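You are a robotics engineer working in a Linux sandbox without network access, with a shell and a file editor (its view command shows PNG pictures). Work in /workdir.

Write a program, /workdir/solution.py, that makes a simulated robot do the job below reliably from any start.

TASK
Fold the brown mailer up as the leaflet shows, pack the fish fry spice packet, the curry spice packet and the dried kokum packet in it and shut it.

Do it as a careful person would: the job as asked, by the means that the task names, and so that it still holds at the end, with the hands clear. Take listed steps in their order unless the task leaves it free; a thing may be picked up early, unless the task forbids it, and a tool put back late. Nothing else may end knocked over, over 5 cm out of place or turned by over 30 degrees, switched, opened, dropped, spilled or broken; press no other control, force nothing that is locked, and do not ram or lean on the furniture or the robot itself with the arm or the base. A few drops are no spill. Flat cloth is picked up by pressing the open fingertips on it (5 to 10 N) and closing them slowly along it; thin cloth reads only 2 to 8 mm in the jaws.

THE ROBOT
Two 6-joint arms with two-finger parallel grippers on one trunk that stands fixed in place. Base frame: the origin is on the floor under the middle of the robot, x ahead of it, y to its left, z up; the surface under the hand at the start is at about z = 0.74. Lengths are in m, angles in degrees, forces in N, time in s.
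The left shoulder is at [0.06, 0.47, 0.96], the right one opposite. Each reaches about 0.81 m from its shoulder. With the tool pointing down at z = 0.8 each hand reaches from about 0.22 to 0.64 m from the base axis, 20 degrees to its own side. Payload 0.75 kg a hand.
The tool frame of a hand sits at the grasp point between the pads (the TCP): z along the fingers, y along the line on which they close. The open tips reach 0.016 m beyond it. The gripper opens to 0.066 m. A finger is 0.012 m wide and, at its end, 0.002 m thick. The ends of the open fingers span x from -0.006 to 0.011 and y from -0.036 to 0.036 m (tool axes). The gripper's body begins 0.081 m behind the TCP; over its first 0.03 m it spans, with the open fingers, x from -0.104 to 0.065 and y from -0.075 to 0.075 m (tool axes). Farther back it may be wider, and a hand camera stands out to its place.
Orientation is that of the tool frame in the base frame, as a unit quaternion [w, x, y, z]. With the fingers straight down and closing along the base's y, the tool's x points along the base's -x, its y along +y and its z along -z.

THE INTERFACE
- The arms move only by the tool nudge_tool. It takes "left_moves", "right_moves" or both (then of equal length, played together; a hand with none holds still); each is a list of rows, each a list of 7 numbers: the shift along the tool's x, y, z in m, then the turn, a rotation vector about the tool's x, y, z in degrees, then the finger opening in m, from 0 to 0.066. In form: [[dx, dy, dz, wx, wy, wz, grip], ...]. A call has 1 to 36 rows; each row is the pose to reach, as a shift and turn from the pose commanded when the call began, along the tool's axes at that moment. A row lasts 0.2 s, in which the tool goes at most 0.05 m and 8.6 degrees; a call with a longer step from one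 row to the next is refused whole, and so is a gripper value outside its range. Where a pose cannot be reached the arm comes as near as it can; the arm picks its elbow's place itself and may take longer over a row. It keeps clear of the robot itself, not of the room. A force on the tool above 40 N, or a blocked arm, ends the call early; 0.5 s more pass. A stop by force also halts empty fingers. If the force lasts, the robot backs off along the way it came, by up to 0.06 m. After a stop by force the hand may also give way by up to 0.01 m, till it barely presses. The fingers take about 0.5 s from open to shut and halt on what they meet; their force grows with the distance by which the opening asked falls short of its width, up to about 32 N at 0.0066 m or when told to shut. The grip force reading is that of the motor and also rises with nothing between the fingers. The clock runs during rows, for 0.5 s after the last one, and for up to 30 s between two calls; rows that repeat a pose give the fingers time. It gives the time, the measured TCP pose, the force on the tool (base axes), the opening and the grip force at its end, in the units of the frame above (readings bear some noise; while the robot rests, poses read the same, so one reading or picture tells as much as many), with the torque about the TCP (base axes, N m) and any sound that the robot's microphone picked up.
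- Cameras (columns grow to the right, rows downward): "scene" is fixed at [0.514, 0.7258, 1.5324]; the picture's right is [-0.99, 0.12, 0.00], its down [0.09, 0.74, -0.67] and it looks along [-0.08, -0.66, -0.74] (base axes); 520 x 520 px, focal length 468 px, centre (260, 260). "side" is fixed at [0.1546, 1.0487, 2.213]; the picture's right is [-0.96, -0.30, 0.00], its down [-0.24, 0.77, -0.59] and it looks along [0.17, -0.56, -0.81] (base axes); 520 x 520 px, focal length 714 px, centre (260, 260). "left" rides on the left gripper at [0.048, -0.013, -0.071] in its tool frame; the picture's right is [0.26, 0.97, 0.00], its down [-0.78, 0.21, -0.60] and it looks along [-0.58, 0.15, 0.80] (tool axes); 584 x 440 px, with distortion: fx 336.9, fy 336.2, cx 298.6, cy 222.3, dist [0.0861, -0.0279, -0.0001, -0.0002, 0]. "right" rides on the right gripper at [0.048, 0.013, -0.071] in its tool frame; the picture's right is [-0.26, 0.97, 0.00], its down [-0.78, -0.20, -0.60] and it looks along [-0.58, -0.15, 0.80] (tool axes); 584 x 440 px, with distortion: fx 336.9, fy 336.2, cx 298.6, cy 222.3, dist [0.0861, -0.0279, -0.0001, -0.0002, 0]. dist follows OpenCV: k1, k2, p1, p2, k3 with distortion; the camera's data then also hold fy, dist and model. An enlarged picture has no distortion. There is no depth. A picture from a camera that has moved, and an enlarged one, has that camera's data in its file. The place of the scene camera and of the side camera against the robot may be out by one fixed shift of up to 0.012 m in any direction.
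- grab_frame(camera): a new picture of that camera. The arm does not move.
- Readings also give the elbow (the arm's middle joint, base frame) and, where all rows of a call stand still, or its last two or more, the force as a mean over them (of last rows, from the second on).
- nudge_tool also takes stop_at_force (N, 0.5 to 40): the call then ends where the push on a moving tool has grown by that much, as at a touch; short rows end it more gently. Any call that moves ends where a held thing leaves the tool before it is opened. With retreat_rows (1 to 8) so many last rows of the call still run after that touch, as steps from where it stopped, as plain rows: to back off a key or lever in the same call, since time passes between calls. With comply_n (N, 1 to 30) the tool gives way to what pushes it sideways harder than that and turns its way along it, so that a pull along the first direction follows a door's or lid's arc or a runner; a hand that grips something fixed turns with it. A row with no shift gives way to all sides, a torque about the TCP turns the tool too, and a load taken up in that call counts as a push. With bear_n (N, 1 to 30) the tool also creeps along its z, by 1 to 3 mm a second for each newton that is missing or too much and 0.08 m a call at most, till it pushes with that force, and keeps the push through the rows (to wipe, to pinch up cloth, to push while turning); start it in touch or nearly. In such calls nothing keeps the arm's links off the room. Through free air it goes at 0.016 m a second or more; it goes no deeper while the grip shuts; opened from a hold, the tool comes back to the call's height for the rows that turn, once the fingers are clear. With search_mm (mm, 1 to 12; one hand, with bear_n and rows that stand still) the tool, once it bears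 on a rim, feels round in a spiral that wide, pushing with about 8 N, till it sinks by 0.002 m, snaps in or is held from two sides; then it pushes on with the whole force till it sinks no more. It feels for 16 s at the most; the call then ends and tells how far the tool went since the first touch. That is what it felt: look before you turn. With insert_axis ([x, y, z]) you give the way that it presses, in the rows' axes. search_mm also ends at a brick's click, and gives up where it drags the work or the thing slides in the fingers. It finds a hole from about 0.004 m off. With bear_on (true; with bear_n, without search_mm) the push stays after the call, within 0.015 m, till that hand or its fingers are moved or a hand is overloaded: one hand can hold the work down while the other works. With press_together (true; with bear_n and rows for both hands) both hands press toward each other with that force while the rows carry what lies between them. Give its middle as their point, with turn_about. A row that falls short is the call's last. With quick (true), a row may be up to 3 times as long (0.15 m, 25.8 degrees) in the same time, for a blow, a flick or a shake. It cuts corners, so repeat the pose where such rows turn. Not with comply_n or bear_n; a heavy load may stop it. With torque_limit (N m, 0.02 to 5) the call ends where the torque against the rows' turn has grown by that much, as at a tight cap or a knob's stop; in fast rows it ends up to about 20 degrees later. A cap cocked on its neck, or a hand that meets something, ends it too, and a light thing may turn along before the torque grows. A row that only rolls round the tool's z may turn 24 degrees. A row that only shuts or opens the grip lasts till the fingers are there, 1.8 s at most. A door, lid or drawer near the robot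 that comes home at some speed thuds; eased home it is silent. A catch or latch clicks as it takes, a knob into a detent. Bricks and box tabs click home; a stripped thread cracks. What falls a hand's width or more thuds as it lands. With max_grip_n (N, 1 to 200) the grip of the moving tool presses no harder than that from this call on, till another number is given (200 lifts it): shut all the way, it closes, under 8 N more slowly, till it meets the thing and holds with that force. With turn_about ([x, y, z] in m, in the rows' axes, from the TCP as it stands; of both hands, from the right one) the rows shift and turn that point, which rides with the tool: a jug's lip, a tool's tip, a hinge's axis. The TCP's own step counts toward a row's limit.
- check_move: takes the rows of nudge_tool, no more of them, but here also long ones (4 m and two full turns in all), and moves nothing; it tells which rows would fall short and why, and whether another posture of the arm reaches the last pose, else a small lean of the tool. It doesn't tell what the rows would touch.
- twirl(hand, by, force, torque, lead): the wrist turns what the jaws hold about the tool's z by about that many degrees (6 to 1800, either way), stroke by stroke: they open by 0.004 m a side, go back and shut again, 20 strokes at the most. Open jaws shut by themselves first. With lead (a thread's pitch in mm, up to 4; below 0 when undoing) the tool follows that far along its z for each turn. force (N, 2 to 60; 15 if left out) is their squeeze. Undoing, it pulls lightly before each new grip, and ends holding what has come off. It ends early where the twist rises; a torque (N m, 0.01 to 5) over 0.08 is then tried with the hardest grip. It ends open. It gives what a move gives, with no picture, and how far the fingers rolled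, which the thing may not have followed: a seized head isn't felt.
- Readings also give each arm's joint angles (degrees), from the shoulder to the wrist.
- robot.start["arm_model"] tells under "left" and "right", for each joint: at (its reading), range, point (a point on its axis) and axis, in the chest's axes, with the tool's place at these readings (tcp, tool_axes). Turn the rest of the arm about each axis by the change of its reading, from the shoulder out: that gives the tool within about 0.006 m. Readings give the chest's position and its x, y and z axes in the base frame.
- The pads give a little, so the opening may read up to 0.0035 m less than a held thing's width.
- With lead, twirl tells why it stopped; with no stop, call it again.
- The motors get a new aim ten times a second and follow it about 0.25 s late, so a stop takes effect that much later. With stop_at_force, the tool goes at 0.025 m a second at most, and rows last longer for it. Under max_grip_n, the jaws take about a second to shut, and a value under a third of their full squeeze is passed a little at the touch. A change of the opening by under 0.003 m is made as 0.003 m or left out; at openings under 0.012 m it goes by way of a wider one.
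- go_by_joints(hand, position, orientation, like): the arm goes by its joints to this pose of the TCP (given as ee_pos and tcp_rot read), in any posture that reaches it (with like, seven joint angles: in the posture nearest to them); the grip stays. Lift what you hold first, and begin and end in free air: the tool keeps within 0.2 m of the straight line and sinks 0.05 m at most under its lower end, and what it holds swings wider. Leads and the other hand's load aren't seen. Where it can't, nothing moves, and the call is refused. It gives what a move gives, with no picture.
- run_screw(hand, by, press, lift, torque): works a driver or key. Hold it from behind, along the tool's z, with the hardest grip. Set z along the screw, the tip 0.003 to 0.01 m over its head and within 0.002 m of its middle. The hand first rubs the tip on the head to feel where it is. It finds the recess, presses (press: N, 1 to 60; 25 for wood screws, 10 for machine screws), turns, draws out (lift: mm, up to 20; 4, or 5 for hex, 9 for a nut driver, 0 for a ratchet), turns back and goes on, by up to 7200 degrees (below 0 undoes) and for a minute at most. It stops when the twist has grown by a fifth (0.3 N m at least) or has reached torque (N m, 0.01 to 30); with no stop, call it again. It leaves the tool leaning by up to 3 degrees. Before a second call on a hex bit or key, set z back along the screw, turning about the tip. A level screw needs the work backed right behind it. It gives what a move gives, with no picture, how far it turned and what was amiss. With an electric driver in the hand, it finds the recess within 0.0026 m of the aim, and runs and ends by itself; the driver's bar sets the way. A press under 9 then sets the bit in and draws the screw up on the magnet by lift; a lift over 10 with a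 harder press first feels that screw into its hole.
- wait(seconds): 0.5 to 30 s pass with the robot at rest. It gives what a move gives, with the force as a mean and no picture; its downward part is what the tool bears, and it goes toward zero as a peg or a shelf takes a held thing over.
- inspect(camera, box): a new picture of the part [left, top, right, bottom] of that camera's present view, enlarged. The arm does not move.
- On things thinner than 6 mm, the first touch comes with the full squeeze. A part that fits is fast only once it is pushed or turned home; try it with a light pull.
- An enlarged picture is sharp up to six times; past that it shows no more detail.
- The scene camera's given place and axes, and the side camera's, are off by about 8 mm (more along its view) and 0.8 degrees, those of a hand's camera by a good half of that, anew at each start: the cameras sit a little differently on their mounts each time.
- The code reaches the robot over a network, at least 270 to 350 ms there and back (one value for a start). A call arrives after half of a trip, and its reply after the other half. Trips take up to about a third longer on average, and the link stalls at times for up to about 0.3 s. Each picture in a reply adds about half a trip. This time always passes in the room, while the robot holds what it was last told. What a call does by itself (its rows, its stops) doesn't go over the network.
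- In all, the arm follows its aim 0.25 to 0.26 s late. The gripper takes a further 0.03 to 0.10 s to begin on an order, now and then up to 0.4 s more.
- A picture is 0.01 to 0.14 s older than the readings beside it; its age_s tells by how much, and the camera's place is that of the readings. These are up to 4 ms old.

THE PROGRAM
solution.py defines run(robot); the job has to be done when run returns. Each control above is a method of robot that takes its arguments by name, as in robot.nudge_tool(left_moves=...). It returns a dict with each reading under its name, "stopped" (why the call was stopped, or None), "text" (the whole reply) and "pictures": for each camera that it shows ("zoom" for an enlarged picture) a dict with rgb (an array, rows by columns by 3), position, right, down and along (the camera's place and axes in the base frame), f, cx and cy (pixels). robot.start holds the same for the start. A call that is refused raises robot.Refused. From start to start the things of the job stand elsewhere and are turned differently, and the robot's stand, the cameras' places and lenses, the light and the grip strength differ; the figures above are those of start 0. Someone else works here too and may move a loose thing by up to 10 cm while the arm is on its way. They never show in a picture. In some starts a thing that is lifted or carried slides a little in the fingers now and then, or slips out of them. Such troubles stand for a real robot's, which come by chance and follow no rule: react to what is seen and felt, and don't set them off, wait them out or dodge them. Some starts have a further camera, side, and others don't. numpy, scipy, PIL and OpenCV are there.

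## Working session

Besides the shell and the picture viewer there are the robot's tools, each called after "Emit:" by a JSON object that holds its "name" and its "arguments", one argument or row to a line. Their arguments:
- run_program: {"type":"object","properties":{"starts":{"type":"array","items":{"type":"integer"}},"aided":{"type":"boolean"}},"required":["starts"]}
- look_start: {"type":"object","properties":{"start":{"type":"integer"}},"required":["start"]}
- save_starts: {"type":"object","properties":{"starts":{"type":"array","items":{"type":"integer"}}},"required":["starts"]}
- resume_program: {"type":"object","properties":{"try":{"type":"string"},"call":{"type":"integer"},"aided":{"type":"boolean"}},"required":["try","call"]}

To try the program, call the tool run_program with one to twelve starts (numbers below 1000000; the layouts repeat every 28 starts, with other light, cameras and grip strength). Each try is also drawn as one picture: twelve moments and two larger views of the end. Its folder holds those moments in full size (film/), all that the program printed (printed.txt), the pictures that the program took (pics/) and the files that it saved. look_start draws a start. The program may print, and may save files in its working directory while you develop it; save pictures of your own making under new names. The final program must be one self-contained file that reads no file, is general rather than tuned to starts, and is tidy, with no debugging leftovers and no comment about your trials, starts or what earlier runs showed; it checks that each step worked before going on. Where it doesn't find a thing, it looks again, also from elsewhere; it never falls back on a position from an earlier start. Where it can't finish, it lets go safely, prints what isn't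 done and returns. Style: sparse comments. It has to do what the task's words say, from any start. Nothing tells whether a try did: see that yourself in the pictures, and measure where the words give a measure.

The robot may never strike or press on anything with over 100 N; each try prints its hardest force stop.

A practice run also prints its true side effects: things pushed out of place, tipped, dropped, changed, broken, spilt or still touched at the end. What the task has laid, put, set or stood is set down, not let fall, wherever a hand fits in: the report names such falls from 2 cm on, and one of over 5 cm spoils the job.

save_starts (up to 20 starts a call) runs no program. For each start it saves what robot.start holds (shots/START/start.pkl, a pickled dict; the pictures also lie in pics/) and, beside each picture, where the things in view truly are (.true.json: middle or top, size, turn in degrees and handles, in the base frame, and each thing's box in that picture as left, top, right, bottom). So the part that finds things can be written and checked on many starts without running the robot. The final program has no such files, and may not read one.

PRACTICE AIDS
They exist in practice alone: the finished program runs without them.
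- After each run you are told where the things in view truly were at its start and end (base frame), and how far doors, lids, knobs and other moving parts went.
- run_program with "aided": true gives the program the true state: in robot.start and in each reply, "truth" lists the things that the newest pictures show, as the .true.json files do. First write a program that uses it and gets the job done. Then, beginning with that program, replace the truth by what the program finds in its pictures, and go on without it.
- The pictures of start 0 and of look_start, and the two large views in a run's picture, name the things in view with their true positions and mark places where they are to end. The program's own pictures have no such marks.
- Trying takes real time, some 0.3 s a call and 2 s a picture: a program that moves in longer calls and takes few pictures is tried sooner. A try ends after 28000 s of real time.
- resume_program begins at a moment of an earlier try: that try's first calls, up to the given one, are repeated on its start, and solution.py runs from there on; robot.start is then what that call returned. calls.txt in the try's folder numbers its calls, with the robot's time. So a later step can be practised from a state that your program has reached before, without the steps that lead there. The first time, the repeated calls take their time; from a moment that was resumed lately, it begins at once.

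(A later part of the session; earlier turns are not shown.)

Emit:
{"name": "run_program", "arguments": {
  "starts": [3,12],
  "aided": true
}}

```text
start 3: the program ran to its end; ended at 21 s after 11 calls; force stops 0; side effects: none; picture: runs/017_start3/film.png
truly, at the start (base frame, m): brown mailer middle [0.4, 0.159, 0.741], turned -69.0 degrees; fish fry spice packet middle [0.419, -0.285, 0.752], turned -94.0 degrees; brown mailer inside top [0.404, 0.16, 0.743], turned -69.0 degrees; curry spice packet middle [0.513, -0.296, 0.752], turned -101.0 degrees; dried kokum packet middle [0.607, -0.308, 0.752], turned -95.0 degrees; brown mailer front wall middle [0.318, 0.127, 0.741], turned to -0.0 degrees (shut 90.0, open 0.0); brown mailer right front ear middle [0.364, 0.013, 0.741], turned to -0.0 degrees (shut 90.0, open 0.0); brown mailer right outer wall middle [0.451, 0.028, 0.741], turned to -0.0 degrees (shut 90.0, open 0.0); brown mailer left front ear middle [0.275, 0.242, 0.741], turned to -0.0 degrees (shut 90.0, open 0.0); brown mailer back wall middle [0.482, 0.191, 0.741], turned to -0.0 degrees (shut 90.0, open 0.0); brown mailer right wall top middle [0.465, -0.009, 0.741], turned to 0.0 degrees (shut 90.0, open 0.0); brown mailer left outer wall middle [0.349, 0.289, 0.741], turned to -0.0 degrees (shut 90.0, open 0.0); brown mailer right back ear middle [0.525, 0.076, 0.741], turned to 0.0 degrees (shut 90.0, open 0.0); brown mailer right inner wall middle [0.479, -0.045, 0.741], turned to 0.0 degrees (shut 90.0, open 0.0); brown mailer left wall top middle [0.335, 0.326, 0.741], turned to 0.0 degrees (shut 90.0, open 0.0); brown mailer left back ear middle [0.436, 0.305, 0.741], turned to 0.0 degrees (shut 90.0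, open 0.0)
truly, at the end (base frame, m): brown mailer middle [0.383, 0.202, 0.742], turned -78.0 degrees; fish fry spice packet middle [0.419, -0.285, 0.752], turned -94.0 degrees; brown mailer inside top [0.387, 0.203, 0.743], turned -78.0 degrees; curry spice packet middle [0.513, -0.296, 0.752], turned -101.0 degrees; dried kokum packet middle [0.607, -0.308, 0.752], turned -95.0 degrees; brown mailer left lid wing middle [0.528, 0.355, 0.742], turned to 0.1 degrees (shut 90.0, open 0.0); brown mailer right outer wall middle [0.413, 0.066, 0.742], turned to 0.0 degrees (shut 90.0, open 0.0); brown mailer lid middle [0.554, 0.239, 0.742], turned to 0.0 degrees (shut 90.0, open 0.0); brown mailer right back ear middle [0.494, 0.101, 0.742], turned to 0.0 degrees (shut 90.0, open 0.0); brown mailer back wall middle [0.47, 0.221, 0.742], turned to -0.0 degrees (shut 90.0, open 0.0); brown mailer right wall top middle [0.421, 0.027, 0.742], turned to -0.1 degrees (shut 90.0, open 0.0); brown mailer tuck flap middle [0.635, 0.257, 0.742], turned to 0.0 degrees (shut 90.0, open 0.0); brown mailer left back ear middle [0.442, 0.341, 0.742], turned to 0.1 degrees (shut 90.0, open 0.0); brown mailer right front ear middle [0.325, 0.064, 0.742], turned to 0.0 degrees (shut 90.0, open 0.0); brown mailer front wall middle [0.298, 0.184, 0.742], turned to 0.0 degrees (shut 90.0, open 0.0); brown mailer right inner wall middle [0.43, -0.011, 0.742], turned to 0.0 degrees (shut 90.0, open 0.0)
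truly, parts that move: brown mailer front wall turns from 90 (shut) to 0 (open) degrees: -0 at the start, -0 to -0 on the way, 0 at the end; brown mailer right front ear turns from 90 (shut) to 0 (open) degrees: -0 at the start, -0 to -0 on the way, 0 at the end; brown mailer right outer wall turns from 90 (shut) to 0 (open) degrees: -0 at the start, -0 to -0 on the way, 0 at the end; brown mailer left front ear turns from 90 (shut) to 0 (open) degrees: -0 at the start, -0 to -0 on the way, -0 at the end; brown mailer back wall turns from 90 (shut) to 0 (open) degrees: -0 at the start, -0 to -0 on the way, -0 at the end; brown mailer right wall top turns from 90 (shut) to 0 (open) degrees: 0 at the start, -0.2 to 0 on the way, -0.1 at the end; brown mailer left outer wall turns from 90 (shut) to 0 (open) degrees: -0 at the start, -0 to -0 on the way, -0 at the end; brown mailer right back ear turns from 90 (shut) to 0 (open) degrees: 0 at the start, 0 to 0 on the way, 0 at the end
FAILED

start 12: the program ran to its end; ended at 90 s after 56 calls; force stops 0; side effects: spice mailer right side is still touched; picture: runs/017_start12/film.png
truly, at the start (base frame, m): brown mailer middle [0.257, 0.034, 0.741], turned -101.0 degrees; fish fry spice packet middle [0.495, -0.31, 0.752], turned 81.0 degrees; brown mailer inside top [0.261, 0.033, 0.743], turned -101.0 degrees; curry spice packet middle [0.402, -0.29, 0.752], turned 74.0 degrees; dried kokum packet middle [0.309, -0.271, 0.752], turned 80.0 degrees; brown mailer back wall middle [0.344, 0.016, 0.741], turned to -0.0 degrees (shut 90.0, open 0.0); narrow parcel tray middle [0.402, -0.29, 0.745], turned 78.0 degrees; brown mailer front wall middle [0.171, 0.051, 0.741], turned to -0.0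 degrees (shut 90.0, open 0.0); brown mailer right back ear middle [0.318, -0.104, 0.741], turned to 0.0 degrees (shut 90.0, open 0.0); brown mailer right outer wall middle [0.23, -0.104, 0.741], turned to -0.0 degrees (shut 90.0, open 0.0); brown mailer left back ear middle [0.366, 0.137, 0.741], turned to 0.0 degrees (shut 90.0, open 0.0); brown mailer lid middle [0.428, -0.001, 0.741], turned to -0.0 degrees (shut 90.0, open 0.0); brown mailer left outer wall middle [0.285, 0.171, 0.741], turned to -0.0 degrees (shut 90.0, open 0.0); brown mailer right front ear middle [0.148, -0.07, 0.741], turned to -0.0 degrees (shut 90.0, open 0.0); brown mailer right wall top middle [0.222, -0.143, 0.741], turned to 0.0 degrees (shut 90.0, open 0.0); brown mailer left front ear middle [0.197, 0.171, 0.741], turned to -0.0 degrees (shut 90.0, open 0.0)
truly, at the end (base frame, m): brown mailer middle [0.335, 0.169, 0.741], turned -90.0 degrees; fish fry spice packet middle [0.495, -0.31, 0.752], turned 81.0 degrees; brown mailer inside top [0.339, 0.169, 0.743], turned -90.0 degrees; curry spice packet middle [0.402, -0.29, 0.752], turned 74.0 degrees; dried kokum packet middle [0.309, -0.271, 0.752], turned 80.0 degrees; brown mailer right wall top middle [0.336, -0.01, 0.742], turned to 1.0 degrees (shut 90.0, open 0.0); brown mailer right outer wall middle [0.336, 0.029, 0.741], turned to -0.0 degrees (shut 90.0, open 0.0); brown mailer right inner wall middle [0.337, -0.049, 0.742], turned to 0.0 degrees (shut 90.0, open 0.0); brown mailer right back ear middle [0.422, 0.047, 0.742], turned to 1.3 degrees (shut 90.0, open 0.0); brown mailer right front ear middle [0.249, 0.046, 0.742], turned to 1.3 degrees (shut 90.0, open 0.0); brown mailer right lid wing middle [0.509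, 0.052, 0.742], turned to 1.1 degrees (shut 90.0, open 0.0); brown mailer back wall middle [0.423, 0.17, 0.741], turned to -0.0 degrees (shut 90.0, open 0.0); brown mailer front wall middle [0.247, 0.169, 0.742], turned to -0.0 degrees (shut 90.0, open 0.0); brown mailer lid middle [0.509, 0.171, 0.742], turned to 0.3 degrees (shut 90.0, open 0.0); narrow parcel tray middle [0.402, -0.29, 0.745], turned 78.0 degrees; brown mailer left back ear middle [0.42, 0.293, 0.742], turned to 0.2 degrees (shut 90.0, open 0.0)
truly, parts that move: brown mailer back wall turns from 90 (shut) to 0 (open) degrees: -0 at the start, -0 to 3.6 on the way, -0 at the end; brown mailer front wall turns from 90 (shut) to 0 (open) degrees: -0 at the start, -0 to -0 on the way, -0 at the end; brown mailer right back ear turns from 90 (shut) to 0 (open) degrees: 0 at the start, -0.2 to 7.7 on the way, 1.3 at the end; brown mailer right outer wall turns from 90 (shut) to 0 (open) degrees: -0 at the start, -0.1 to 10.4 on the way, -0 at the end; brown mailer left back ear turns from 90 (shut) to 0 (open) degrees: 0 at the start, 0 to 0.2 on the way, 0.2 at the end; brown mailer lid turns from 90 (shut) to 0 (open) degrees: -0 at the start, -0 to 0.3 on the way, 0.3 at the end; brown mailer left outer wall turns from 90 (shut) to 0 (open) degrees: -0 at the start, -0.4 to -0 on the way, -0 at the end; brown mailer right front ear turns from 90 (shut) to 0 (open) degrees: -0 at the start, -0 to 8.2 on the way, 1.3 at the end
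```

```bash
cd /workdir; ./nt 017 2
```

```text
== 017_start12
8 17s slid | 321 169 -1 6/0 
10 20s slid | 323 170 0 6/0 
20 34s pried | 327 172 -1 4/0 lwing=45
23 36s wing | 327 172 -1 4/0 lwing=18
31 48s under | 329 170 -1 3/0 lwing=44
32 50s back 15 | 335 170 3 0/2 lwing=58 rbe=2 rfe=2 rout=2
33 52s back 30 | 336 167 25 0/13 back=4 lwing=40 rbe=8 rfe=8 rout=10 rtop=2
35 54s back 45 | 335 170 0 0/0 lwing=26
36 55s back 60 | 335 170 0 0/0 lwing=26
37 56s back 75 | 335 170 0 0/0 lwing=26
38 58s back 90 | 335 170 0 0/0 lwing=26
40 59s back 105 | 335 170 0 0/0 
41 60s back 120 | 335 170 0 0/0 
42 62s back 135 | 335 170 0 0/0 
43 63s back 148 | 335 170 0 0/0 
44 71s held | 335 170 0 0/0 
46 73s free | 335 170 -1 0/0 lwing=26
50 79s before | 335 169 -1 0/0 
51 82s lid -20 | 335 169 -1 0/0 lwing=26
52 84s lid -45 | 335 169 -1 0/0 lwing=26
53 85s lid -70 | 335 169 -1 0/0 lwing=26
54 86s lid -95 | 335 169 -1 0/0 lwing=26
56 90s end | 335 169 -1 0/0 
== 017_start3
8 15s slid | 384 202 0 12/0 
10 18s slid | 383 202 0 12/0 
^^^^^^^^^^^^^^
 File "solution.py", line 287, in hold
 arm.go(self.at(arm, (x, y, z + .012), lean), dwell=.2)
 ~~~~~~^^^^^^^^^^^^^^^^^^^^^^^^^^^^^^^^^^^^^^^^^^^^^^^^^^
 File "solution.py", line 141, in go
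 self.rig.play({self: (start, self.rows(poses, **options))})
 ~~~~~~~~~^^^^^^^^^^^^^^^^^^
 File "solution.py", line 135, in rows
 rows += between(rows[-1], self.command(pose, now), .049 * quick, 8.5 * quick)
 ~~~~~~~~~~~~^^^^^^^^^^^
 File "solution.py", line 114, in command
 raise Trouble(f'the {self.name} hand cannot reach {pose[0].round(2)}')
<run_path>.Trouble: the right hand cannot reach [.43 .13 .77]
```

```bash
cd /workdir; ./lg 1 017_start12 | head -32; ./lg 1 017_start3 | head -18
```

```text
1 2s l [328 300 944] [41.3 271.1 -100.] F [2 -2 0] w66 | 257 34 -1 -11/0 
2 4s r [300 -152 948] [-88. 182.5 -102.4] F [-1 0 1] w66 | 257 34 -1 -11/0 
3 6s l [432 49 859] [-2.6 -2.9 .2] F [-2 2 0] w0 left joints allow a turn about the tool's z of: [190.0, -150.0] | 257 34 -1 -11/0 
4 8s r [319 -109 857] [2.3 -.4 .5] F [1 0 1] w0 right joints allow a turn about the tool's z of: [230.0, -120.0] | 257 34 -1 -11/0 
5 10s l [432 50 771] [-2.5 -2.1 .2] F [0 0 1] w0 left joints allow a turn about the tool's z of: [200.0, -150.0] right joints allow a turn about the tool's z of: [320.0, -30.0] | 257 34 -1 -11/0 
5 10s r [318 -107 770] [1.1 1.8 2.2] F [-1 -1 1] w0 left joints allow a turn about the tool's z of: [200.0, -150.0] right joints allow a turn about the tool's z of: [320.0, -30.0] | 257 34 -1 -11/0 
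6 11s l [431 53 759] [-3.8 1.4 .1] F [-4 4 11] w0 left joints allow a turn about the tool's z of: [200.0, -150.0] right joints allow a turn about the tool's z of: [320.0, -30.0] | 258 35 0 -11/0 
6 11s r [320 -107 766] [3.4 2.3 9.9] F [-8 -11 25] w0 left joints allow a turn about the tool's z of: [200.0, -150.0] right joints allow a turn about the tool's z of: [320.0, -30.0] | 258 35 0 -11/0 
7 12s l [431 54 759] [-.3 .5 .4] F [4 -4 1] w0 left joints allow a turn about the tool's z of: [200.0, -150.0] right joints allow a turn about the tool's z of: [320.0, -40.0] | 258 35 0 -11/0 
7 12s r [319 -106 766] [-.8 .9 .1] F [-1 1 3] w0 left joints allow a turn about the tool's z of: [200.0, -150.0] right joints allow a turn about the tool's z of: [320.0, -40.0] | 258 35 0 -11/0 
8 17s l [474 292 758] [-3.6 -1.6 -.9] F [2 -4 2] w0 left joints allow a turn about the tool's z of: [160.0, -190.0] right joints allow a turn about the tool's z of: [180.0, -160.0] | 321 169 -1 6/0 
8 17s r [394 108 756] [-3.8 -6.2 -10.3] F [-4 -5 1] w0 left joints allow a turn about the tool's z of: [160.0, -190.0] right joints allow a turn about the tool's z of: [180.0, -160.0] | 321 169 -1 6/0 
## 8 17s slid | 321 169 -1 6/0 
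9 18s l [478 294 758] [-3.3 -.9 -.6] F [-4 2 6] w0 left joints allow a turn about the tool's z of: [160.0, -190.0] right joints allow a turn about the tool's z of: [180.0, -160.0] | 323 171 0 6/0 
9 18s r [398 115 756] [-3.4 -5.6 -9.6] F [-4 -6 2] w0 left joints allow a turn about the tool's z of: [160.0, -190.0] right joints allow a turn about the tool's z of: [180.0, -160.0] | 323 171 0 6/0 
10 20s l [478 294 857] [-.1 -.4 -1.4] F [1 0 -3] w0 left joints allow a turn about the tool's z of: [160.0, -180.0] right joints allow a turn about the tool's z of: [180.0, -160.0] | 323 170 0 6/0 
10 20s r [398 115 859] [. .1 2.5] F [0 1 -2] w0 left joints allow a turn about the tool's z of: [160.0, -180.0] right joints allow a turn about the tool's z of: [180.0, -160.0] | 323 170 0 6/0 
## 10 20s slid | 323 170 0 6/0 
11 21s r [357 95 857] [-1. .9 1.7] F [4 6 -2] w0 right joints allow a turn about the tool's z of: [200.0, -140.0] | 323 170 0 6/0 
12 23s r [356 95 770] [-1.3 .6 2.3] F [-2 -4 2] w0 right joints allow a turn about the tool's z of: [220.0, -130.0] | 323 170 0 6/0 
13 25s r [355 93 755] [-2.8 -.8 -.6] F [-3 -6 8] w0 right joints allow a turn about the tool's z of: [220.0, -130.0] | 324 171 -1 6/0 
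14 26s r [355 93 755] [-2.4 -.6 -.1] F [-2 -4 16] w0 right joints allow a turn about the tool's z of: [220.0, -130.0] | 324 171 -1 6/0 
16 28s l [492 324 842] [1.1 .8 .5] F [-4 0 0] w66 left joints allow a turn about the tool's z of: [190.0, -160.0] | 324 171 -1 6/0 
17 29s l [491 324 771] [-. 1.2 -.3] F [0 0 1] w66 left joints allow a turn about the tool's z of: [180.0, -160.0] | 324 171 -1 6/0 
18 31s l [488 324 762] [-3.2 1.2 .5] F [-2 1 10] w66 left joints allow a turn about the tool's z of: [180.0, -160.0] | 324 171 -1 6/0 
19 32s l [493 313 763] [1.1 -1.7 1.4] F [0 10 1] w66 left joints allow a turn about the tool's z of: [180.0, -160.0] | 325 172 -1 5/0 
20 34s l [498 293 808] [2.8 -4.1 1.9] F [4 5 1] w66 left joints allow a turn about the tool's z of: [190.0, -160.0] | 327 172 -1 4/0 lwing=45
## 20 34s pried | 327 172 -1 4/0 lwing=45
21 35s l [494 301 806] [.1 -.3 .9] F [4 -1 -2] w66 left joints allow a turn about the tool's z of: [190.0, -160.0] | 327 172 -1 4/0 lwing=18
22 36s l [490 334 817] [-.6 2.4 1.7] F [3 -1 -2] w66 left joints allow a turn about the tool's z of: [180.0, -160.0] | 327 172 -1 4/0 lwing=18
## 23 36s wing | 327 172 -1 4/0 lwing=18
24 38s r [356 93 774] [-1.7 -1.2 -.5] F [2 3 -2] w0 right joints allow a turn about the tool's z of: [210.0, -130.0] | 326 171 0 4/0 lwing=18
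1 2s l [329 300 944] [-7.4 196. -95.2] F [2 -2 0] w66 | 400 159 -1 21/0 
2 4s r [300 -151 940] [-12.4 12.5 -116.9] F [2 2 0] w66 | 400 159 -1 21/0 
3 6s l [543 272 862] [.9 1.8 3.4] F [-4 1 -1] w0 left joints allow a turn about the tool's z of: [160.0, -180.0] | 400 159 -1 21/0 
4 8s r [473 -50 855] [. . -.8] F [-3 -2 1] w0 right joints allow a turn about the tool's z of: [220.0, -130.0] | 400 159 -1 21/0 
5 9s l [543 272 775] [.7 1.5 4.1] F [1 -1 2] w0 left joints allow a turn about the tool's z of: [160.0, -180.0] right joints allow a turn about the tool's z of: [230.0, -110.0] | 400 159 -1 21/0 
5 9s r [474 -51 766] [.7 -.7 -1.9] F [-2 -2 2] w0 left joints allow a turn about the tool's z of: [160.0, -180.0] right joints allow a turn about the tool's z of: [230.0, -110.0] | 400 159 -1 21/0 
6 11s l [542 273 760] [.4 2.9 1.3] F [0 1 10] w0 left joints allow a turn about the tool's z of: [160.0, -180.0] right joints allow a turn about the tool's z of: [230.0, -110.0] | 402 160 0 21/0 
6 11s r [473 -50 759] [.2 .2 2.6] F [-6 -7 12] w0 left joints allow a turn about the tool's z of: [160.0, -180.0] right joints allow a turn about the tool's z of: [230.0, -110.0] | 402 160 0 21/0 
7 12s l [542 274 760] [-.3 .1 .4] F [4 -3 0] w0 left joints allow a turn about the tool's z of: [160.0, -180.0] right joints allow a turn about the tool's z of: [230.0, -110.0] | 402 160 0 21/0 
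7 12s r [473 -50 759] [. -.1 .1] F [0 1 0] w0 left joints allow a turn about the tool's z of: [160.0, -180.0] right joints allow a turn about the tool's z of: [230.0, -110.0] | 402 160 0 21/0 
8 15s l [541 295 760] [-.7 .4 .3] F [3 -2 0] w0 left joints allow a turn about the tool's z of: [160.0, -190.0] right joints allow a turn about the tool's z of: [210.0, -140.0] | 384 202 0 12/0 
8 15s r [363 13 758] [-3.3 -3.5 -1.1] F [1 0 0] w0 left joints allow a turn about the tool's z of: [160.0, -190.0] right joints allow a turn about the tool's z of: [210.0, -140.0] | 384 202 0 12/0 
## 8 15s slid | 384 202 0 12/0 
9 16s l [541 296 760] [-1.5 .9 .2] F [-3 1 1] w0 left joints allow a turn about the tool's z of: [160.0, -190.0] right joints allow a turn about the tool's z of: [210.0, -140.0] | 384 202 0 12/0 
9 16s r [365 16 754] [-5. -4. -4.2] F [-6 -8 7] w0 left joints allow a turn about the tool's z of: [160.0, -190.0] right joints allow a turn about the tool's z of: [210.0, -140.0] | 384 202 0 12/0 
10 18s l [542 296 864] [.4 .8 4.3] F [3 0 -1] w0 left joints allow a turn about the tool's z of: [160.0, -180.0] right joints allow a turn about the tool's z of: [190.0, -150.0] | 383 202 0 12/0 
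10 18s r [365 16 856] [.3 -.3 1.2] F [0 1 -2] w0 left joints allow a turn about the tool's z of: [160.0, -180.0] right joints allow a turn about the tool's z of: [190.0, -150.0] | 383 202 0 12/0 
## 10 18s slid | 383 202 0 12/0 
```

```bash
cd /workdir; ls; ls src tools runs; wc -l src/*.py; cat src/a_core.py
```

```text
lg
mk.sh
nt
old
pics
runs
shots
solution.py
src
start0
tools
view
runs:
003_start10
004_start11
005_start11
006_start11
007_start11
007_start3
008_start11
009_start11
010_start11
011_start11
012_start11
013_start11
014_start11
015_start11
016_start11
017_start12
017_start3

src:
a_core.py
b_model.py
m_steps.py
y_exp.py
z_dev.py

tools:
b.py
dry.py
lay.py
model.py
mont.py
plot.py
sv.py
top.py
  207 src/a_core.py
   52 src/b_model.py
  117 src/m_steps.py
   13 src/y_exp.py
   40 src/z_dev.py
  429 total
"""Folds a roll-end mailer, packs three packets into it and shuts it."""
import cv2
import numpy as np
from scipy.spatial.transform import Rotation

TABLE = 0.74
OPEN = 0.066
TIP = 0.016
UP = np.array([0.0, 0.0, 1.0])


class Trouble(Exception):
    """A step that could not be done."""


def rot(vector):
    return cv2.Rodrigues(np.asarray(vector, float))[0]


def rotvec(matrix):
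    return Rotation.from_matrix(matrix).as_rotvec()


def rot_y(degrees):
    c, s = np.cos(np.radians(degrees)), np.sin(np.radians(degrees))
    return np.array([[c, 0, s], [0, 1, 0], [-s, 0, c]])


def rot_z(degrees):
    c, s = np.cos(np.radians(degrees)), np.sin(np.radians(degrees))
    return np.array([[c, -s, 0], [s, c, 0], [0, 0, 1]])


def tool(heading, tilt=0, roll=0):
    """Tool axes: the fingers lean out of the vertical by tilt, towards heading."""
    return rot_z(heading) @ rot_y(180 - tilt) @ rot_z(roll)


def between(a, b, step, turn):
    """Poses (position, axes, opening) after a, up to b, in even steps."""
    w = rotvec(a[1].T @ b[1])
    n = int(np.ceil(max(1, np.linalg.norm(b[0] - a[0]) / step, np.degrees(np.linalg.norm(w)) / turn)))
    return [(a[0] + (b[0] - a[0]) * t, a[1] @ rot(w * t), a[2] + (b[2] - a[2]) * t)
            for t in np.arange(1, n + 1) / n]


# ---------------------------------------------------------------- arms

class Arm:
    """One arm, with its sag, joint friction and softness allowed for."""

    UPPER, BEND, FORE, HAND = 0.30594, 11.31, 0.3, 0.1996
    LOW = np.array([-172, -100, 5, -172, -102, -172])
    HIGH = np.array([172, 68, 175, 172, 123, 172])
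    STIFFNESS = np.array([1.1, 5.5, 4.3, 1.0, 1.0, 0.2])

    def __init__(self, rig, name):
        self.rig, self.name = rig, name
        self.side = 1 if name == 'left' else -1
        self.shoulder = np.array([0.06, 0.47 * self.side, 0.96])
        self.sent = self.aim = (*self.read(), min(OPEN, self.width()))
        self.q = self.joints()
        self.way = np.zeros(6)
        self.push = np.zeros(3)

    def read(self):
        w, x, y, z = self.rig.state[self.name + '_tcp_rot']
        return np.array(self.rig.state[self.name + '_ee_pos']), Rotation.from_quat([x, y, z, w]).as_matrix()

    def joints(self):
        return np.delete(self.rig.state[self.name + '_joint angles'], 2)

    def width(self):
        return self.rig.state[self.name + '_width']

    def force(self):
        return np.array(self.rig.state[self.name + '_contact_force'])

    def links(self, q):
        """Tool position and axes, and each joint's point and axis."""
        waist = rot_z(-self.side * q[0])
        upper = waist @ rot_y(q[1])
        fore = upper @ rot_y(q[2])
        rolled = fore @ rot_z(-self.side * q[3])
        axes = rolled @ rot_y(q[4]) @ rot_z(-self.side * q[5])
        elbow = self.shoulder + upper @ [0.06, 0, 0.3]
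        wrist = elbow + fore[:, 2] * self.FORE
        points = np.array([self.shoulder, self.shoulder, elbow, wrist, wrist, wrist])
        spins = np.array([-self.side * UP, waist[:, 1], waist[:, 1], -self.side * fore[:, 2],
                          rolled[:, 1], -self.side * axes[:, 2]])
        return wrist + axes[:, 2] * self.HAND, axes, points, spins

    def solve(self, p, axes):
        """Joint angles for a tool pose, or None."""
        d = p - axes[:, 2] * self.HAND - self.shoulder
        span = np.linalg.norm(d)
        if not 0.12 < span < self.UPPER + self.FORE - 0.002:
            return None
        heading = np.degrees(np.arctan2(d[1], d[0]))
        slope = np.degrees(np.arccos(d[2] / span))
        upper, fore = (np.degrees(np.arccos((a * a + span * span - b * b) / (2 * a * span)))
                       for a, b in ((self.UPPER, self.FORE), (self.FORE, self.UPPER)))
        lift = slope - upper - self.BEND
        m = (rot_z(heading) @ rot_y(slope + fore)).T @ axes
        a, b, c = np.degrees([np.arctan2(m[1, 2], m[0, 2]), np.arccos(np.clip(m[2, 2], -1, 1)),
                              np.arctan2(m[2, 1], -m[2, 0])])
        q = np.array([-self.side * heading, lift, slope + fore - lift, -self.side * a, b, -self.side * c])
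        return q if np.all((q > self.LOW) & (q < self.HIGH)) else None

    def command(self, pose, push):
        """The pose to ask for so that the arm rests at pose and pushes with push."""
        q = self.solve(*pose[:2])
        if q is None:
            raise Trouble(f'the {self.name} hand cannot reach {pose[0].round(2)}')
        self.way = np.clip(self.way + (q - self.q) / 0.1, -1, 1)
        self.q = q
        p, _, points, spins = self.links(q)
        lever = np.cross(spins, p - points)
        elbow, wrist, hand = (np.hypot(*(x - self.shoulder)[:2]) for x in (points[2], points[3], p))
        load = 0.4 * elbow + 0.4 * wrist + 0.2 * hand
        sag = np.array([0, 3.35 * load, 1.35 * (0.7 * wrist + 0.3 * hand - elbow),
                        -1.5 * lever[3, 2], -lever[4, 2], 0])
        friction = np.array([0.15, 0.05 + 2 * load, 0.43, 0.18, 0.2, 0.18])
        return (*self.links(q - sag + friction * self.way + lever @ push / self.STIFFNESS)[:2], pose[2])

    def rows(self, poses, push=(0, 0, 0), step=0.035, turn=7.5, dwell=0):
        """Rows through the poses; the push goes over evenly into the new one."""
        path = [self.aim]
        for pose in poses:
            path += between(path[-1], pose, step, turn)
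        quick = 3 if step > 0.05 else 1
        rows = [self.sent]
        for i, pose in enumerate(path[1:], 1):
            now = self.push + (np.array(push) - self.push) * i / (len(path) - 1)
            rows += between(rows[-1], self.command(pose, now), 0.049 * quick, 8.5 * quick)
        self.aim, self.sent, self.push = path[-1], rows[-1], np.array(push, float)
        return rows[1:] + rows[-1:] * round(dwell / 0.2)

    def go(self, *poses, **options):
        start = self.sent
        self.rig.play({self: (start, self.rows(poses, **options))})

    def shifted(self, shift=(0, 0, 0), grip=None):
        return self.aim[0] + shift, self.aim[1], self.aim[2] if grip is None else grip

    def route(self, pose):
        """Poses on the straight way in joint space to a pose."""
        goal = self.solve(*pose[:2])
        if goal is None:
            raise Trouble(f'the {self.name} hand cannot reach {pose[0].round(2)}')
        n = int(np.abs(goal - self.q).max() / 17) + 1
        poses = []
        for t in np.arange(1, n + 1) / n:
            p, axes = self.links(self.q + (goal - self.q) * t)[:2]
            p[2] = max(p[2], min(pose[0][2], self.aim[0][2]))
            poses.append((p, axes, pose[2]))
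        return poses

    def travel(self, pose, dwell=0.2):
        start = self.sent
        self.rig.play({self: (start, self.rows(self.route(pose), step=0.09, turn=22, dwell=dwell))}, quick=True)

    def jump(self, pose):
        """Go by joints, which also sets the commanded pose afresh."""
        x, y, z, w = Rotation.from_matrix(pose[1]).as_quat()
        q = self.solve(*pose[:2])
        self.rig.state = self.rig.robot.go_by_joints(
            hand=self.name, position=pose[0].tolist(), orientation=[float(v) for v in (w, x, y, z)],
            like=np.insert(q, 2, 0).tolist())
        self.rig.log([self])  #dev
        self.sent = self.aim = (*pose[:2], self.aim[2])
        self.q, self.push = q, np.zeros(3)

    def settle(self, push):
        """Take the height at which the hand rests on something as its aim, and push from there."""
        self.go(self.shifted(UP * (self.read()[0][2] - self.aim[0][2])), push=push)


class Rig:
    """The robot's two arms and its latest readings."""

    def __init__(self, robot):
        self.robot, self.state = robot, robot.start
        self.left, self.right = Arm(self, 'left'), Arm(self, 'right')

    def play(self, moves, **options):
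        """Play the rows of one or both arms: {arm: (pose commanded before, rows)}."""
        count = max(len(rows) for _, rows in moves.values())
        for first in range(0, count, 36):
            call = {}
            for arm, (start, rows) in moves.items():
                rows = [start] + rows + rows[-1:] * (count - len(rows))
                p, axes, _ = rows[first]
                call[arm.name + '_moves'] = [
                    [*map(float, (*(axes.T @ (q - p)), *np.degrees(rotvec(axes.T @ r)), np.clip(grip, 0, OPEN)))]
                    for q, r, grip in rows[first + 1:first + 37]]
            self.state = self.robot.nudge_tool(**call, **options)
            self.log(moves)  #dev
            if self.state['stopped'] or any('out of reach' in key for key in self.state):
                for arm in moves:
                    arm.sent = arm.aim = (*arm.read(), arm.aim[2])
                    arm.q, arm.push = arm.joints(), np.zeros(3)
                raise Trouble('a move was cut short')

    def together(self, left, right, **options):
        self.play({arm: (arm.sent, arm.rows(poses, **options))
                   for arm, poses in ((self.left, left), (self.right, right))})
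```

```bash
cd /workdir; cat src/b_model.py src/m_steps.py src/y_exp.py src/z_dev.py; cat mk.sh nt lg
```

```text
# ---------------------------------------------------------------- the mailer's shape

def die_cut():
    """Panels of the flat blank: parent, a point on the crease, its axis, outline.

    The frame's origin is the middle of the base; x runs from front to back, y to the left.
    """
    def rect(x0, x1, y0, y1):
        return [(x0, y0), (x1, y0), (x1, y1), (x0, y1)]

    panels = {
        'base': (None, None, None, rect(-0.0515, 0.0515, -0.103, 0.103)),
        'front': ('base', (-0.0515, 0), (0, 1), rect(-0.125, -0.0515, -0.1, 0.1)),
        'back': ('base', (0.0515, 0), (0, -1), rect(0.0515, 0.125, -0.1, 0.1)),
        'lid': ('back', (0.125, 0), (0, -1), rect(0.125, 0.224, -0.0924, 0.0924)),
        'tuck': ('lid', (0.224, 0), (0, -1), [(0.224, -0.088), (0.272, -0.088), (0.286, -0.082), (0.292, -0.068),
                                              (0.292, 0.068), (0.286, 0.082), (0.272, 0.088), (0.224, 0.088)]),
    }
    ear = [(0.0545, 0.1), (0.1225, 0.1), (0.1225, 0.12), (0.105, 0.148), (0.0545, 0.148)]
    for n, s in (('l', 1), ('r', -1)):
        for name, parent, outline in (
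                ('fe', 'front', [(-x, y) for x, y in ear]),
                ('be', 'back', ear),
                ('out', 'base', rect(-0.053, 0.053, 0.1032, 0.1763)),
                ('top', n + 'out', rect(-0.049, 0.049, 0.1763, 0.1833)),
                ('in', n + 'top', [(-0.049, 0.1833), (0.049, 0.1833), (0.0465, 0.2555), (-0.0465, 0.2555)]),
                ('wing', 'lid', [(0.127, 0.0924), (0.217, 0.0924), (0.194, 0.156), (0.17, 0.155), (0.143, 0.126)])):
            panels[n + name] = (parent, (0, s * outline[0][1]), (s, 0), [(x, s * y) for x, y in outline])
    return panels


PANELS = die_cut()
HALF = 0.0015


def frames(angles):
    """Turn and shift of each panel, for crease angles in degrees."""
    result = {'base': (np.eye(3), UP * HALF)}
    for name, (parent, point, axis, _) in PANELS.items():
        if parent:
            axes, shift = result[parent]
            turn, point = rot(np.radians(angles.get(name, 0)) * np.array([*axis, 0])), np.array([*point, 0])
            result[name] = (axes @ turn, shift + axes @ (point - turn @ point))
    return result


def on(angles, name, x, y, z=0.0):
    """Where a point of the flat blank gets to."""
    axes, shift = frames(angles)[name]
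    return axes @ [x, y, z] + shift


# ---------------------------------------------------------------- the job

class Job:
    def __init__(self, robot):
        self.rig = Rig(robot)
        self.left, self.right = self.rig.left, self.rig.right
        self.angles = {}

    def look(self, arm):
        if 'brown mailer' not in SEEN: self.rig.robot.grab_frame(camera='side')
        self.origin, self.yaw = tframe()

    def at(self, arm, point, lean, grip=0.0, finger=0):
        """Pose with a fingertip at a point of the mailer's frame. Both are given for the left hand and mirrored for the right."""
        s = arm.side
        axes = rot_z(self.yaw) @ tool(s * lean[0], lean[1], s * lean[2])
        place = self.origin + rot_z(self.yaw) @ (np.array(point) * [1, s, 1])
        return place - axes @ [0, s * finger * grip / 2, TIP], axes, grip

    def towards(self, arm, vector):
        return rot_z(self.yaw) @ (np.array(vector, float) * [1, arm.side, 1])

    def hold(self, arm, x, y, lean, force=14, z=0.003):
        """Press the mailer to the table with shut fingers."""
        arm.travel(self.at(arm, (x, y, z + 0.1), lean))
        arm.go(self.at(arm, (x, y, z + 0.012), lean), dwell=0.2)
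        arm.go(self.at(arm, (x, y, z), lean), push=-UP * 6, step=0.005)
        arm.settle(-UP * force)

    def leave(self, arm, height=0.1):
        arm.go(arm.shifted(UP * 0.005), arm.shifted(UP * height), push=(0, 0, 0))

    def slide(self, goal):
        """Pin the flat blank with both hands and move it to goal (x, y, yaw)."""
        self.look(self.left)
        start = np.array([*self.origin[:2], self.yaw])
        steps = [start + (np.array(goal) - start) * t for t in np.linspace(0, 1, 5)]
        paths = {}
        for arm, pins, axes in ((self.left, [(0.175, 0.05), (0.09, 0.07), (0, 0.14)], tool(-30, 15)),
                                (self.right, [(0, -0.215), (0, -0.14), (0.088, -0.12), (0, -0.07)], tool(65, 35))):
            for pin in pins:
                path = [(np.array([x, y, TABLE + 0.003]) + rot_z(yaw) @ [*pin, 0] - axes[:, 2] * TIP, axes, 0.0)
                        for x, y, yaw in steps]
                if all(p[0] > 0.25 and arm.solve(p, axes) is not None for p, _, _ in path):
                    paths[arm] = path
                    break
        for arm, path in paths.items():
            p, axes, _ = path[0]
            arm.travel((p + UP * 0.1, axes, 0.0))
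        self.rig.together(*([(path[0][0] + UP * 0.012, *path[0][1:])] for path in paths.values()), dwell=0.2)
        self.rig.together(*(path[:1] for path in paths.values()), push=-UP * 5, step=0.005)
        for arm in paths:
            miss = arm.read()[0] - arm.aim[0]
            paths[arm] = [(p + miss, axes, grip) for p, axes, grip in paths[arm]]
        self.rig.together(*(path[:1] for path in paths.values()), push=-UP * 5)
        self.rig.together(*(path[1:] for path in paths.values()), push=-UP * 5, step=0.015)
        self.mark('slid')  #dev
        self.rig.together(*([arm.shifted((arm.aim[0] - arm.read()[0]) * [1, 1, 0])] for arm in paths), push=-UP * 5)
        self.rig.together(*([(arm.read()[0] + UP * z, *arm.aim[1:]) for z in (0.002, 0.01, 0.1)] for arm in paths))
        self.mark('slid')  #dev

    def pry(self, arm, edge, heading, length, angle, roll=-90, force=10):
        """Press an open fingertip against the free edge of a flat panel and lift it by friction."""
        lean, finger = (heading, 10, roll), -np.sign(roll)
        inward = rot_z(heading)[:, 0]
        edge = np.array([*edge, 0])
        outside = edge - inward * 0.008
        arm.travel(self.at(arm, outside + UP * 0.08, lean, OPEN, finger))
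        arm.go(self.at(arm, outside + UP * 0.01, lean, OPEN, finger), dwell=0.2)
        arm.go(self.at(arm, outside, lean, OPEN, finger), push=-UP * 5, step=0.005)
        inward = self.towards(arm, inward)
        p, axes, _ = self.at(arm, edge, lean, OPEN, finger)
        p[2] = arm.read()[0][2]
        arm.go((p, axes, OPEN), push=inward * force - UP * 2.5, step=0.004)
        p = arm.read()[0]
        arm.aim, start, rows = (p, axes, OPEN), arm.sent, []
        for a in np.radians(np.arange(7, angle + 1, 7)):
            rows += arm.rows([(p + length * (inward * (1 - np.cos(a)) + UP * np.sin(a)), axes, OPEN)],
                             push=force * (inward * np.cos(a) - UP * np.sin(a)))
        self.rig.play({arm: (start, rows)})
        self.mark('pried')  #dev
        arm.go(arm.shifted(-inward * 0.004))
        arm.go(arm.shifted(-inward * 0.03 + UP * 0.01))

    def raise_back(self):
        arm = self.left
        self.look(arm)
        self.hold(self.right, 0.03, 0.07, (-70, 38, 0), 16)
        self.look(arm)
        self.rig.robot.grab_frame(camera='left')  #dev
        self.pry(arm, (0.182, 0.1555), -90, 0.0631, 42)
        self.mark('wing', 'left')  #dev
        self.leave(self.right, 0.02)
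        self.hold(self.right, 0, 0.15, (-80, 40, 0), 14)
        self.look(arm)
        way = [self.at(arm, (0.182, 0.175, 0.03), (-90, 40, -105)), self.at(arm, (0.182, 0.168, 0.006), (-90, 45, -105))]
        arm.go(*way, dwell=0.2)
        way = [self.at(arm, (0.182, 0.145, 0.005), (-90, 45, -105))]
        for back, lid, h, y, lean in ((8, 3, 0.133, 0.13, (-90, 50, -105)), (12, 5, 0.128, 0.11, (-90, 55, -110))):
            way.append(self.at(arm, on({'back': back, 'lid': lid, 'lwing': 35}, 'lwing', 0.0515 + h, y, -0.006), lean))
        arm.go(*way, step=0.012)
        self.mark('under', 'left')  #dev
        for back, lid, h, y, lean in ((15, 6, 0.125, 0.083, (-90, 60, -120)), (30, 9, 0.12, 0.075, (-100, 62, -135)),
                                      (45, 12, 0.115, 0.075, (-110, 62, -135)), (60, 14, 0.11, 0.075, (-125, 62, -135)),
                                      (75, 14, 0.10, 0.075, (-135, 60, -135)), (90, 10, 0.085, 0.07, (-135, 60, -135)),
                                      (105, 5, 0.07, 0.07, (-140, 55, -135)), (120, 0, 0.062, 0.07, (-145, 50, -135)),
                                      (135, 0, 0.06, 0.07, (-150, 45, -135)), (148, 0, 0.06, 0.07, (-150, 45, -135))):
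            arm.go(self.at(arm, on({'back': back, 'lid': lid}, 'lid' if h > 0.075 else 'back', 0.0515 + h, y, -0.005), lean), step=0.015)
            self.mark(f'back {back}')  #dev
            if back in (30, 90): zoom(self)  #dev
        arm.go(arm.aim, dwell=7)
        self.mark('held')  #dev
        arm.go(*(self.at(arm, on({'back': back}, 'back', 0.112, 0.07, -0.005), (-140, 50, -135)) for back in (125, 100, 75)),
               self.at(arm, (0.13, 0.12, 0.1), (-130, 50, -135)))
        self.mark('free', 'side')  #dev
def main(robot):
    j=Job(robot); L,R=j.left,j.right
    L.jump((np.array([.33,.3,.95]),tool(-30,15))); R.jump((np.array([.3,-.15,.95]),tool(60,20)))
    j.look(L)
    j.slide((np.clip(j.origin[0],.31,.37),.24,0))
    j.raise_back()
    j.look(L)
    L.travel(j.at(L,(.1,.2,.3),(-20,30,0))); L.travel(j.at(L,(0,.04,.3),(0,45,0)))
    L.go(j.at(L,(0,.04,.15),(0,45,0))); j.mark('before','left')
    for a in (-20,-45,-70,-95):
        L.go(j.at(L,on({'back':80,'lid':a+10},'lid',.2,.04,.004),(0,35,0)),step=.015); j.mark(f'lid {a}')
    zoom(j)
    L.go(j.at(L,(.1,.04,.2),(0,35,0)),j.at(L,(0,.04,.3),(0,35,0))); j.mark('end')
import pickle, sys, traceback
np.set_printoptions(precision=4,suppress=True,linewidth=200)
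LOG=open('log.txt','w'); NOTE=open('notes.txt','w'); SHOTS=[]; CALLS=[]; T={}; SEEN=[]
SHORT={'front wall':'front','back wall':'back','lid':'lid','tuck flap':'tuck'}
for _s in('left','right'): SHORT.update({f'{_s} {a}':_s[0]+b for a,b in(('front ear','fe'),('back ear','be'),('outer wall','out'),('wall top','top'),('inner wall','in'),('lid wing','wing'))})
KNOWN={'stopped','text','clock','chest position','chest axes','pictures','truth','stops so far'}
def say(*a): print(*a,file=LOG,flush=True)
def note(*a): say('##',*a); print(*a,file=NOTE,flush=True)
def absorb(r):
    if r.get('truth'): SEEN[:]=[]
    for t in r.get('truth') or []:
        n=t['name'].replace('brown mailer ',''); n=SHORT.get(n,n); T[n]=t; SEEN.append(n)
def tangles(): return ' '.join('%s=%.0f'%(n,T[n]['now']) for n in sorted(SEEN) if abs(T[n].get('now',0))>1.5)
def tframe():
    m=T['brown mailer']; return np.array([*m['centre'][:2],TABLE]),(m['yaw']+90+90)%180-90
def tbox(): return '%.0f %.0f %.0f %.0f/%.0f'%(*(np.array(T['brown mailer']['centre'])-[0,0,.7415])*1e3,tframe()[1],T['brown mailer'].get('tilt',0)) if 'brown mailer' in T else ''
class Spy:
    def __init__(s,robot): s.r=robot; s.start=robot.start; s.Refused=robot.Refused; s.last=robot.start; absorb(robot.start)
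    def __getattr__(s,name):
        def call(**k):
            r=getattr(s.r,name)(**k); absorb(r); d={a:b for a,b in r.items() if a not in('pictures','text')}; d['call']=(name,k); CALLS.append(d)
            if 'left_ee_pos' in r: s.last=d
            for p in r.get('pictures',{}).values(): SHOTS.append(dict(cam=k.get('camera'),box=k.get('box'),pic=p,r={a:b for a,b in s.last.items() if a!='pictures'},truth=r.get('truth'),n=len(CALLS),T=dict(T)))
            return r
        return call
def _log(s,arms):
    r=s.state
    for a in arms: say(len(CALLS),'%.0fs'%r['clock'],a.name[0],(a.read()[0]*1e3).round().astype(int),((a.read()[0]-a.aim[0])*1e3).round(1),'F',a.force().round().astype(int),'w%.0f'%(a.width()*1e3),r['stopped'] or '',*[f'{k}: {v}' for k,v in r.items() if k not in KNOWN and not k.startswith(('left_','right_'))],'|',tbox(),tangles())
Rig.log=_log
def _mark(s,tag,cam=None):
    if cam: s.rig.robot.grab_frame(camera=cam)
    note(len(CALLS),'%.0fs'%s.rig.state['clock'],tag,'|',tbox(),tangles())
Job.mark=_mark
def zoom(job,cam='side',size=.22):
    c=job.rig.robot.start['pictures'].get(cam) or job.rig.robot.start['pictures']['scene']; d=tframe()[0]+[0,0,.06]-c['position']; z=d@c['along']; u=c['f']*(d@c['right'])/z+c['cx']; v=c['f']*(d@c['down'])/z+c['cy']; w=c['f']*size/z
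    u=np.clip(u,w,520-w); v=np.clip(v,w,520-w); job.rig.robot.inspect(camera=cam,box=[int(u-w),int(v-w),int(u+w),int(v+w)])
def run(robot):
    try: main(Spy(robot))
    except Exception: note(traceback.format_exc()[-700:]); print('FAILED')
    finally: pickle.dump(SHOTS,open('shots.pkl','wb')); pickle.dump(CALLS,open('log.pkl','wb'))
#!/bin/bash
cd /workdir; cat src/*.py > solution.py; python3 -c "import ast;ast.parse(open('solution.py').read())"
#!/bin/bash
for d in $(ls -d /workdir/runs/${1}* | tail -${2:-1}); do echo "== $(basename $d)"; sed 's/  */ /g; s/\[ /[/g; s/ \]/]/g; s/\b0\./\./g' $d/notes.txt | cut -c1-260; done
#!/bin/bash
d=$(ls -d /workdir/runs/* | tail -1); [ -n "$2" ] && d=$(ls -d /workdir/runs/$2* | tail -1)
tail -n +${1:-1} $d/log.txt | sed 's/  */ /g; s/\[ /[/g; s/ \]/]/g; s/\b0\./\./g' | cut -c1-300
```

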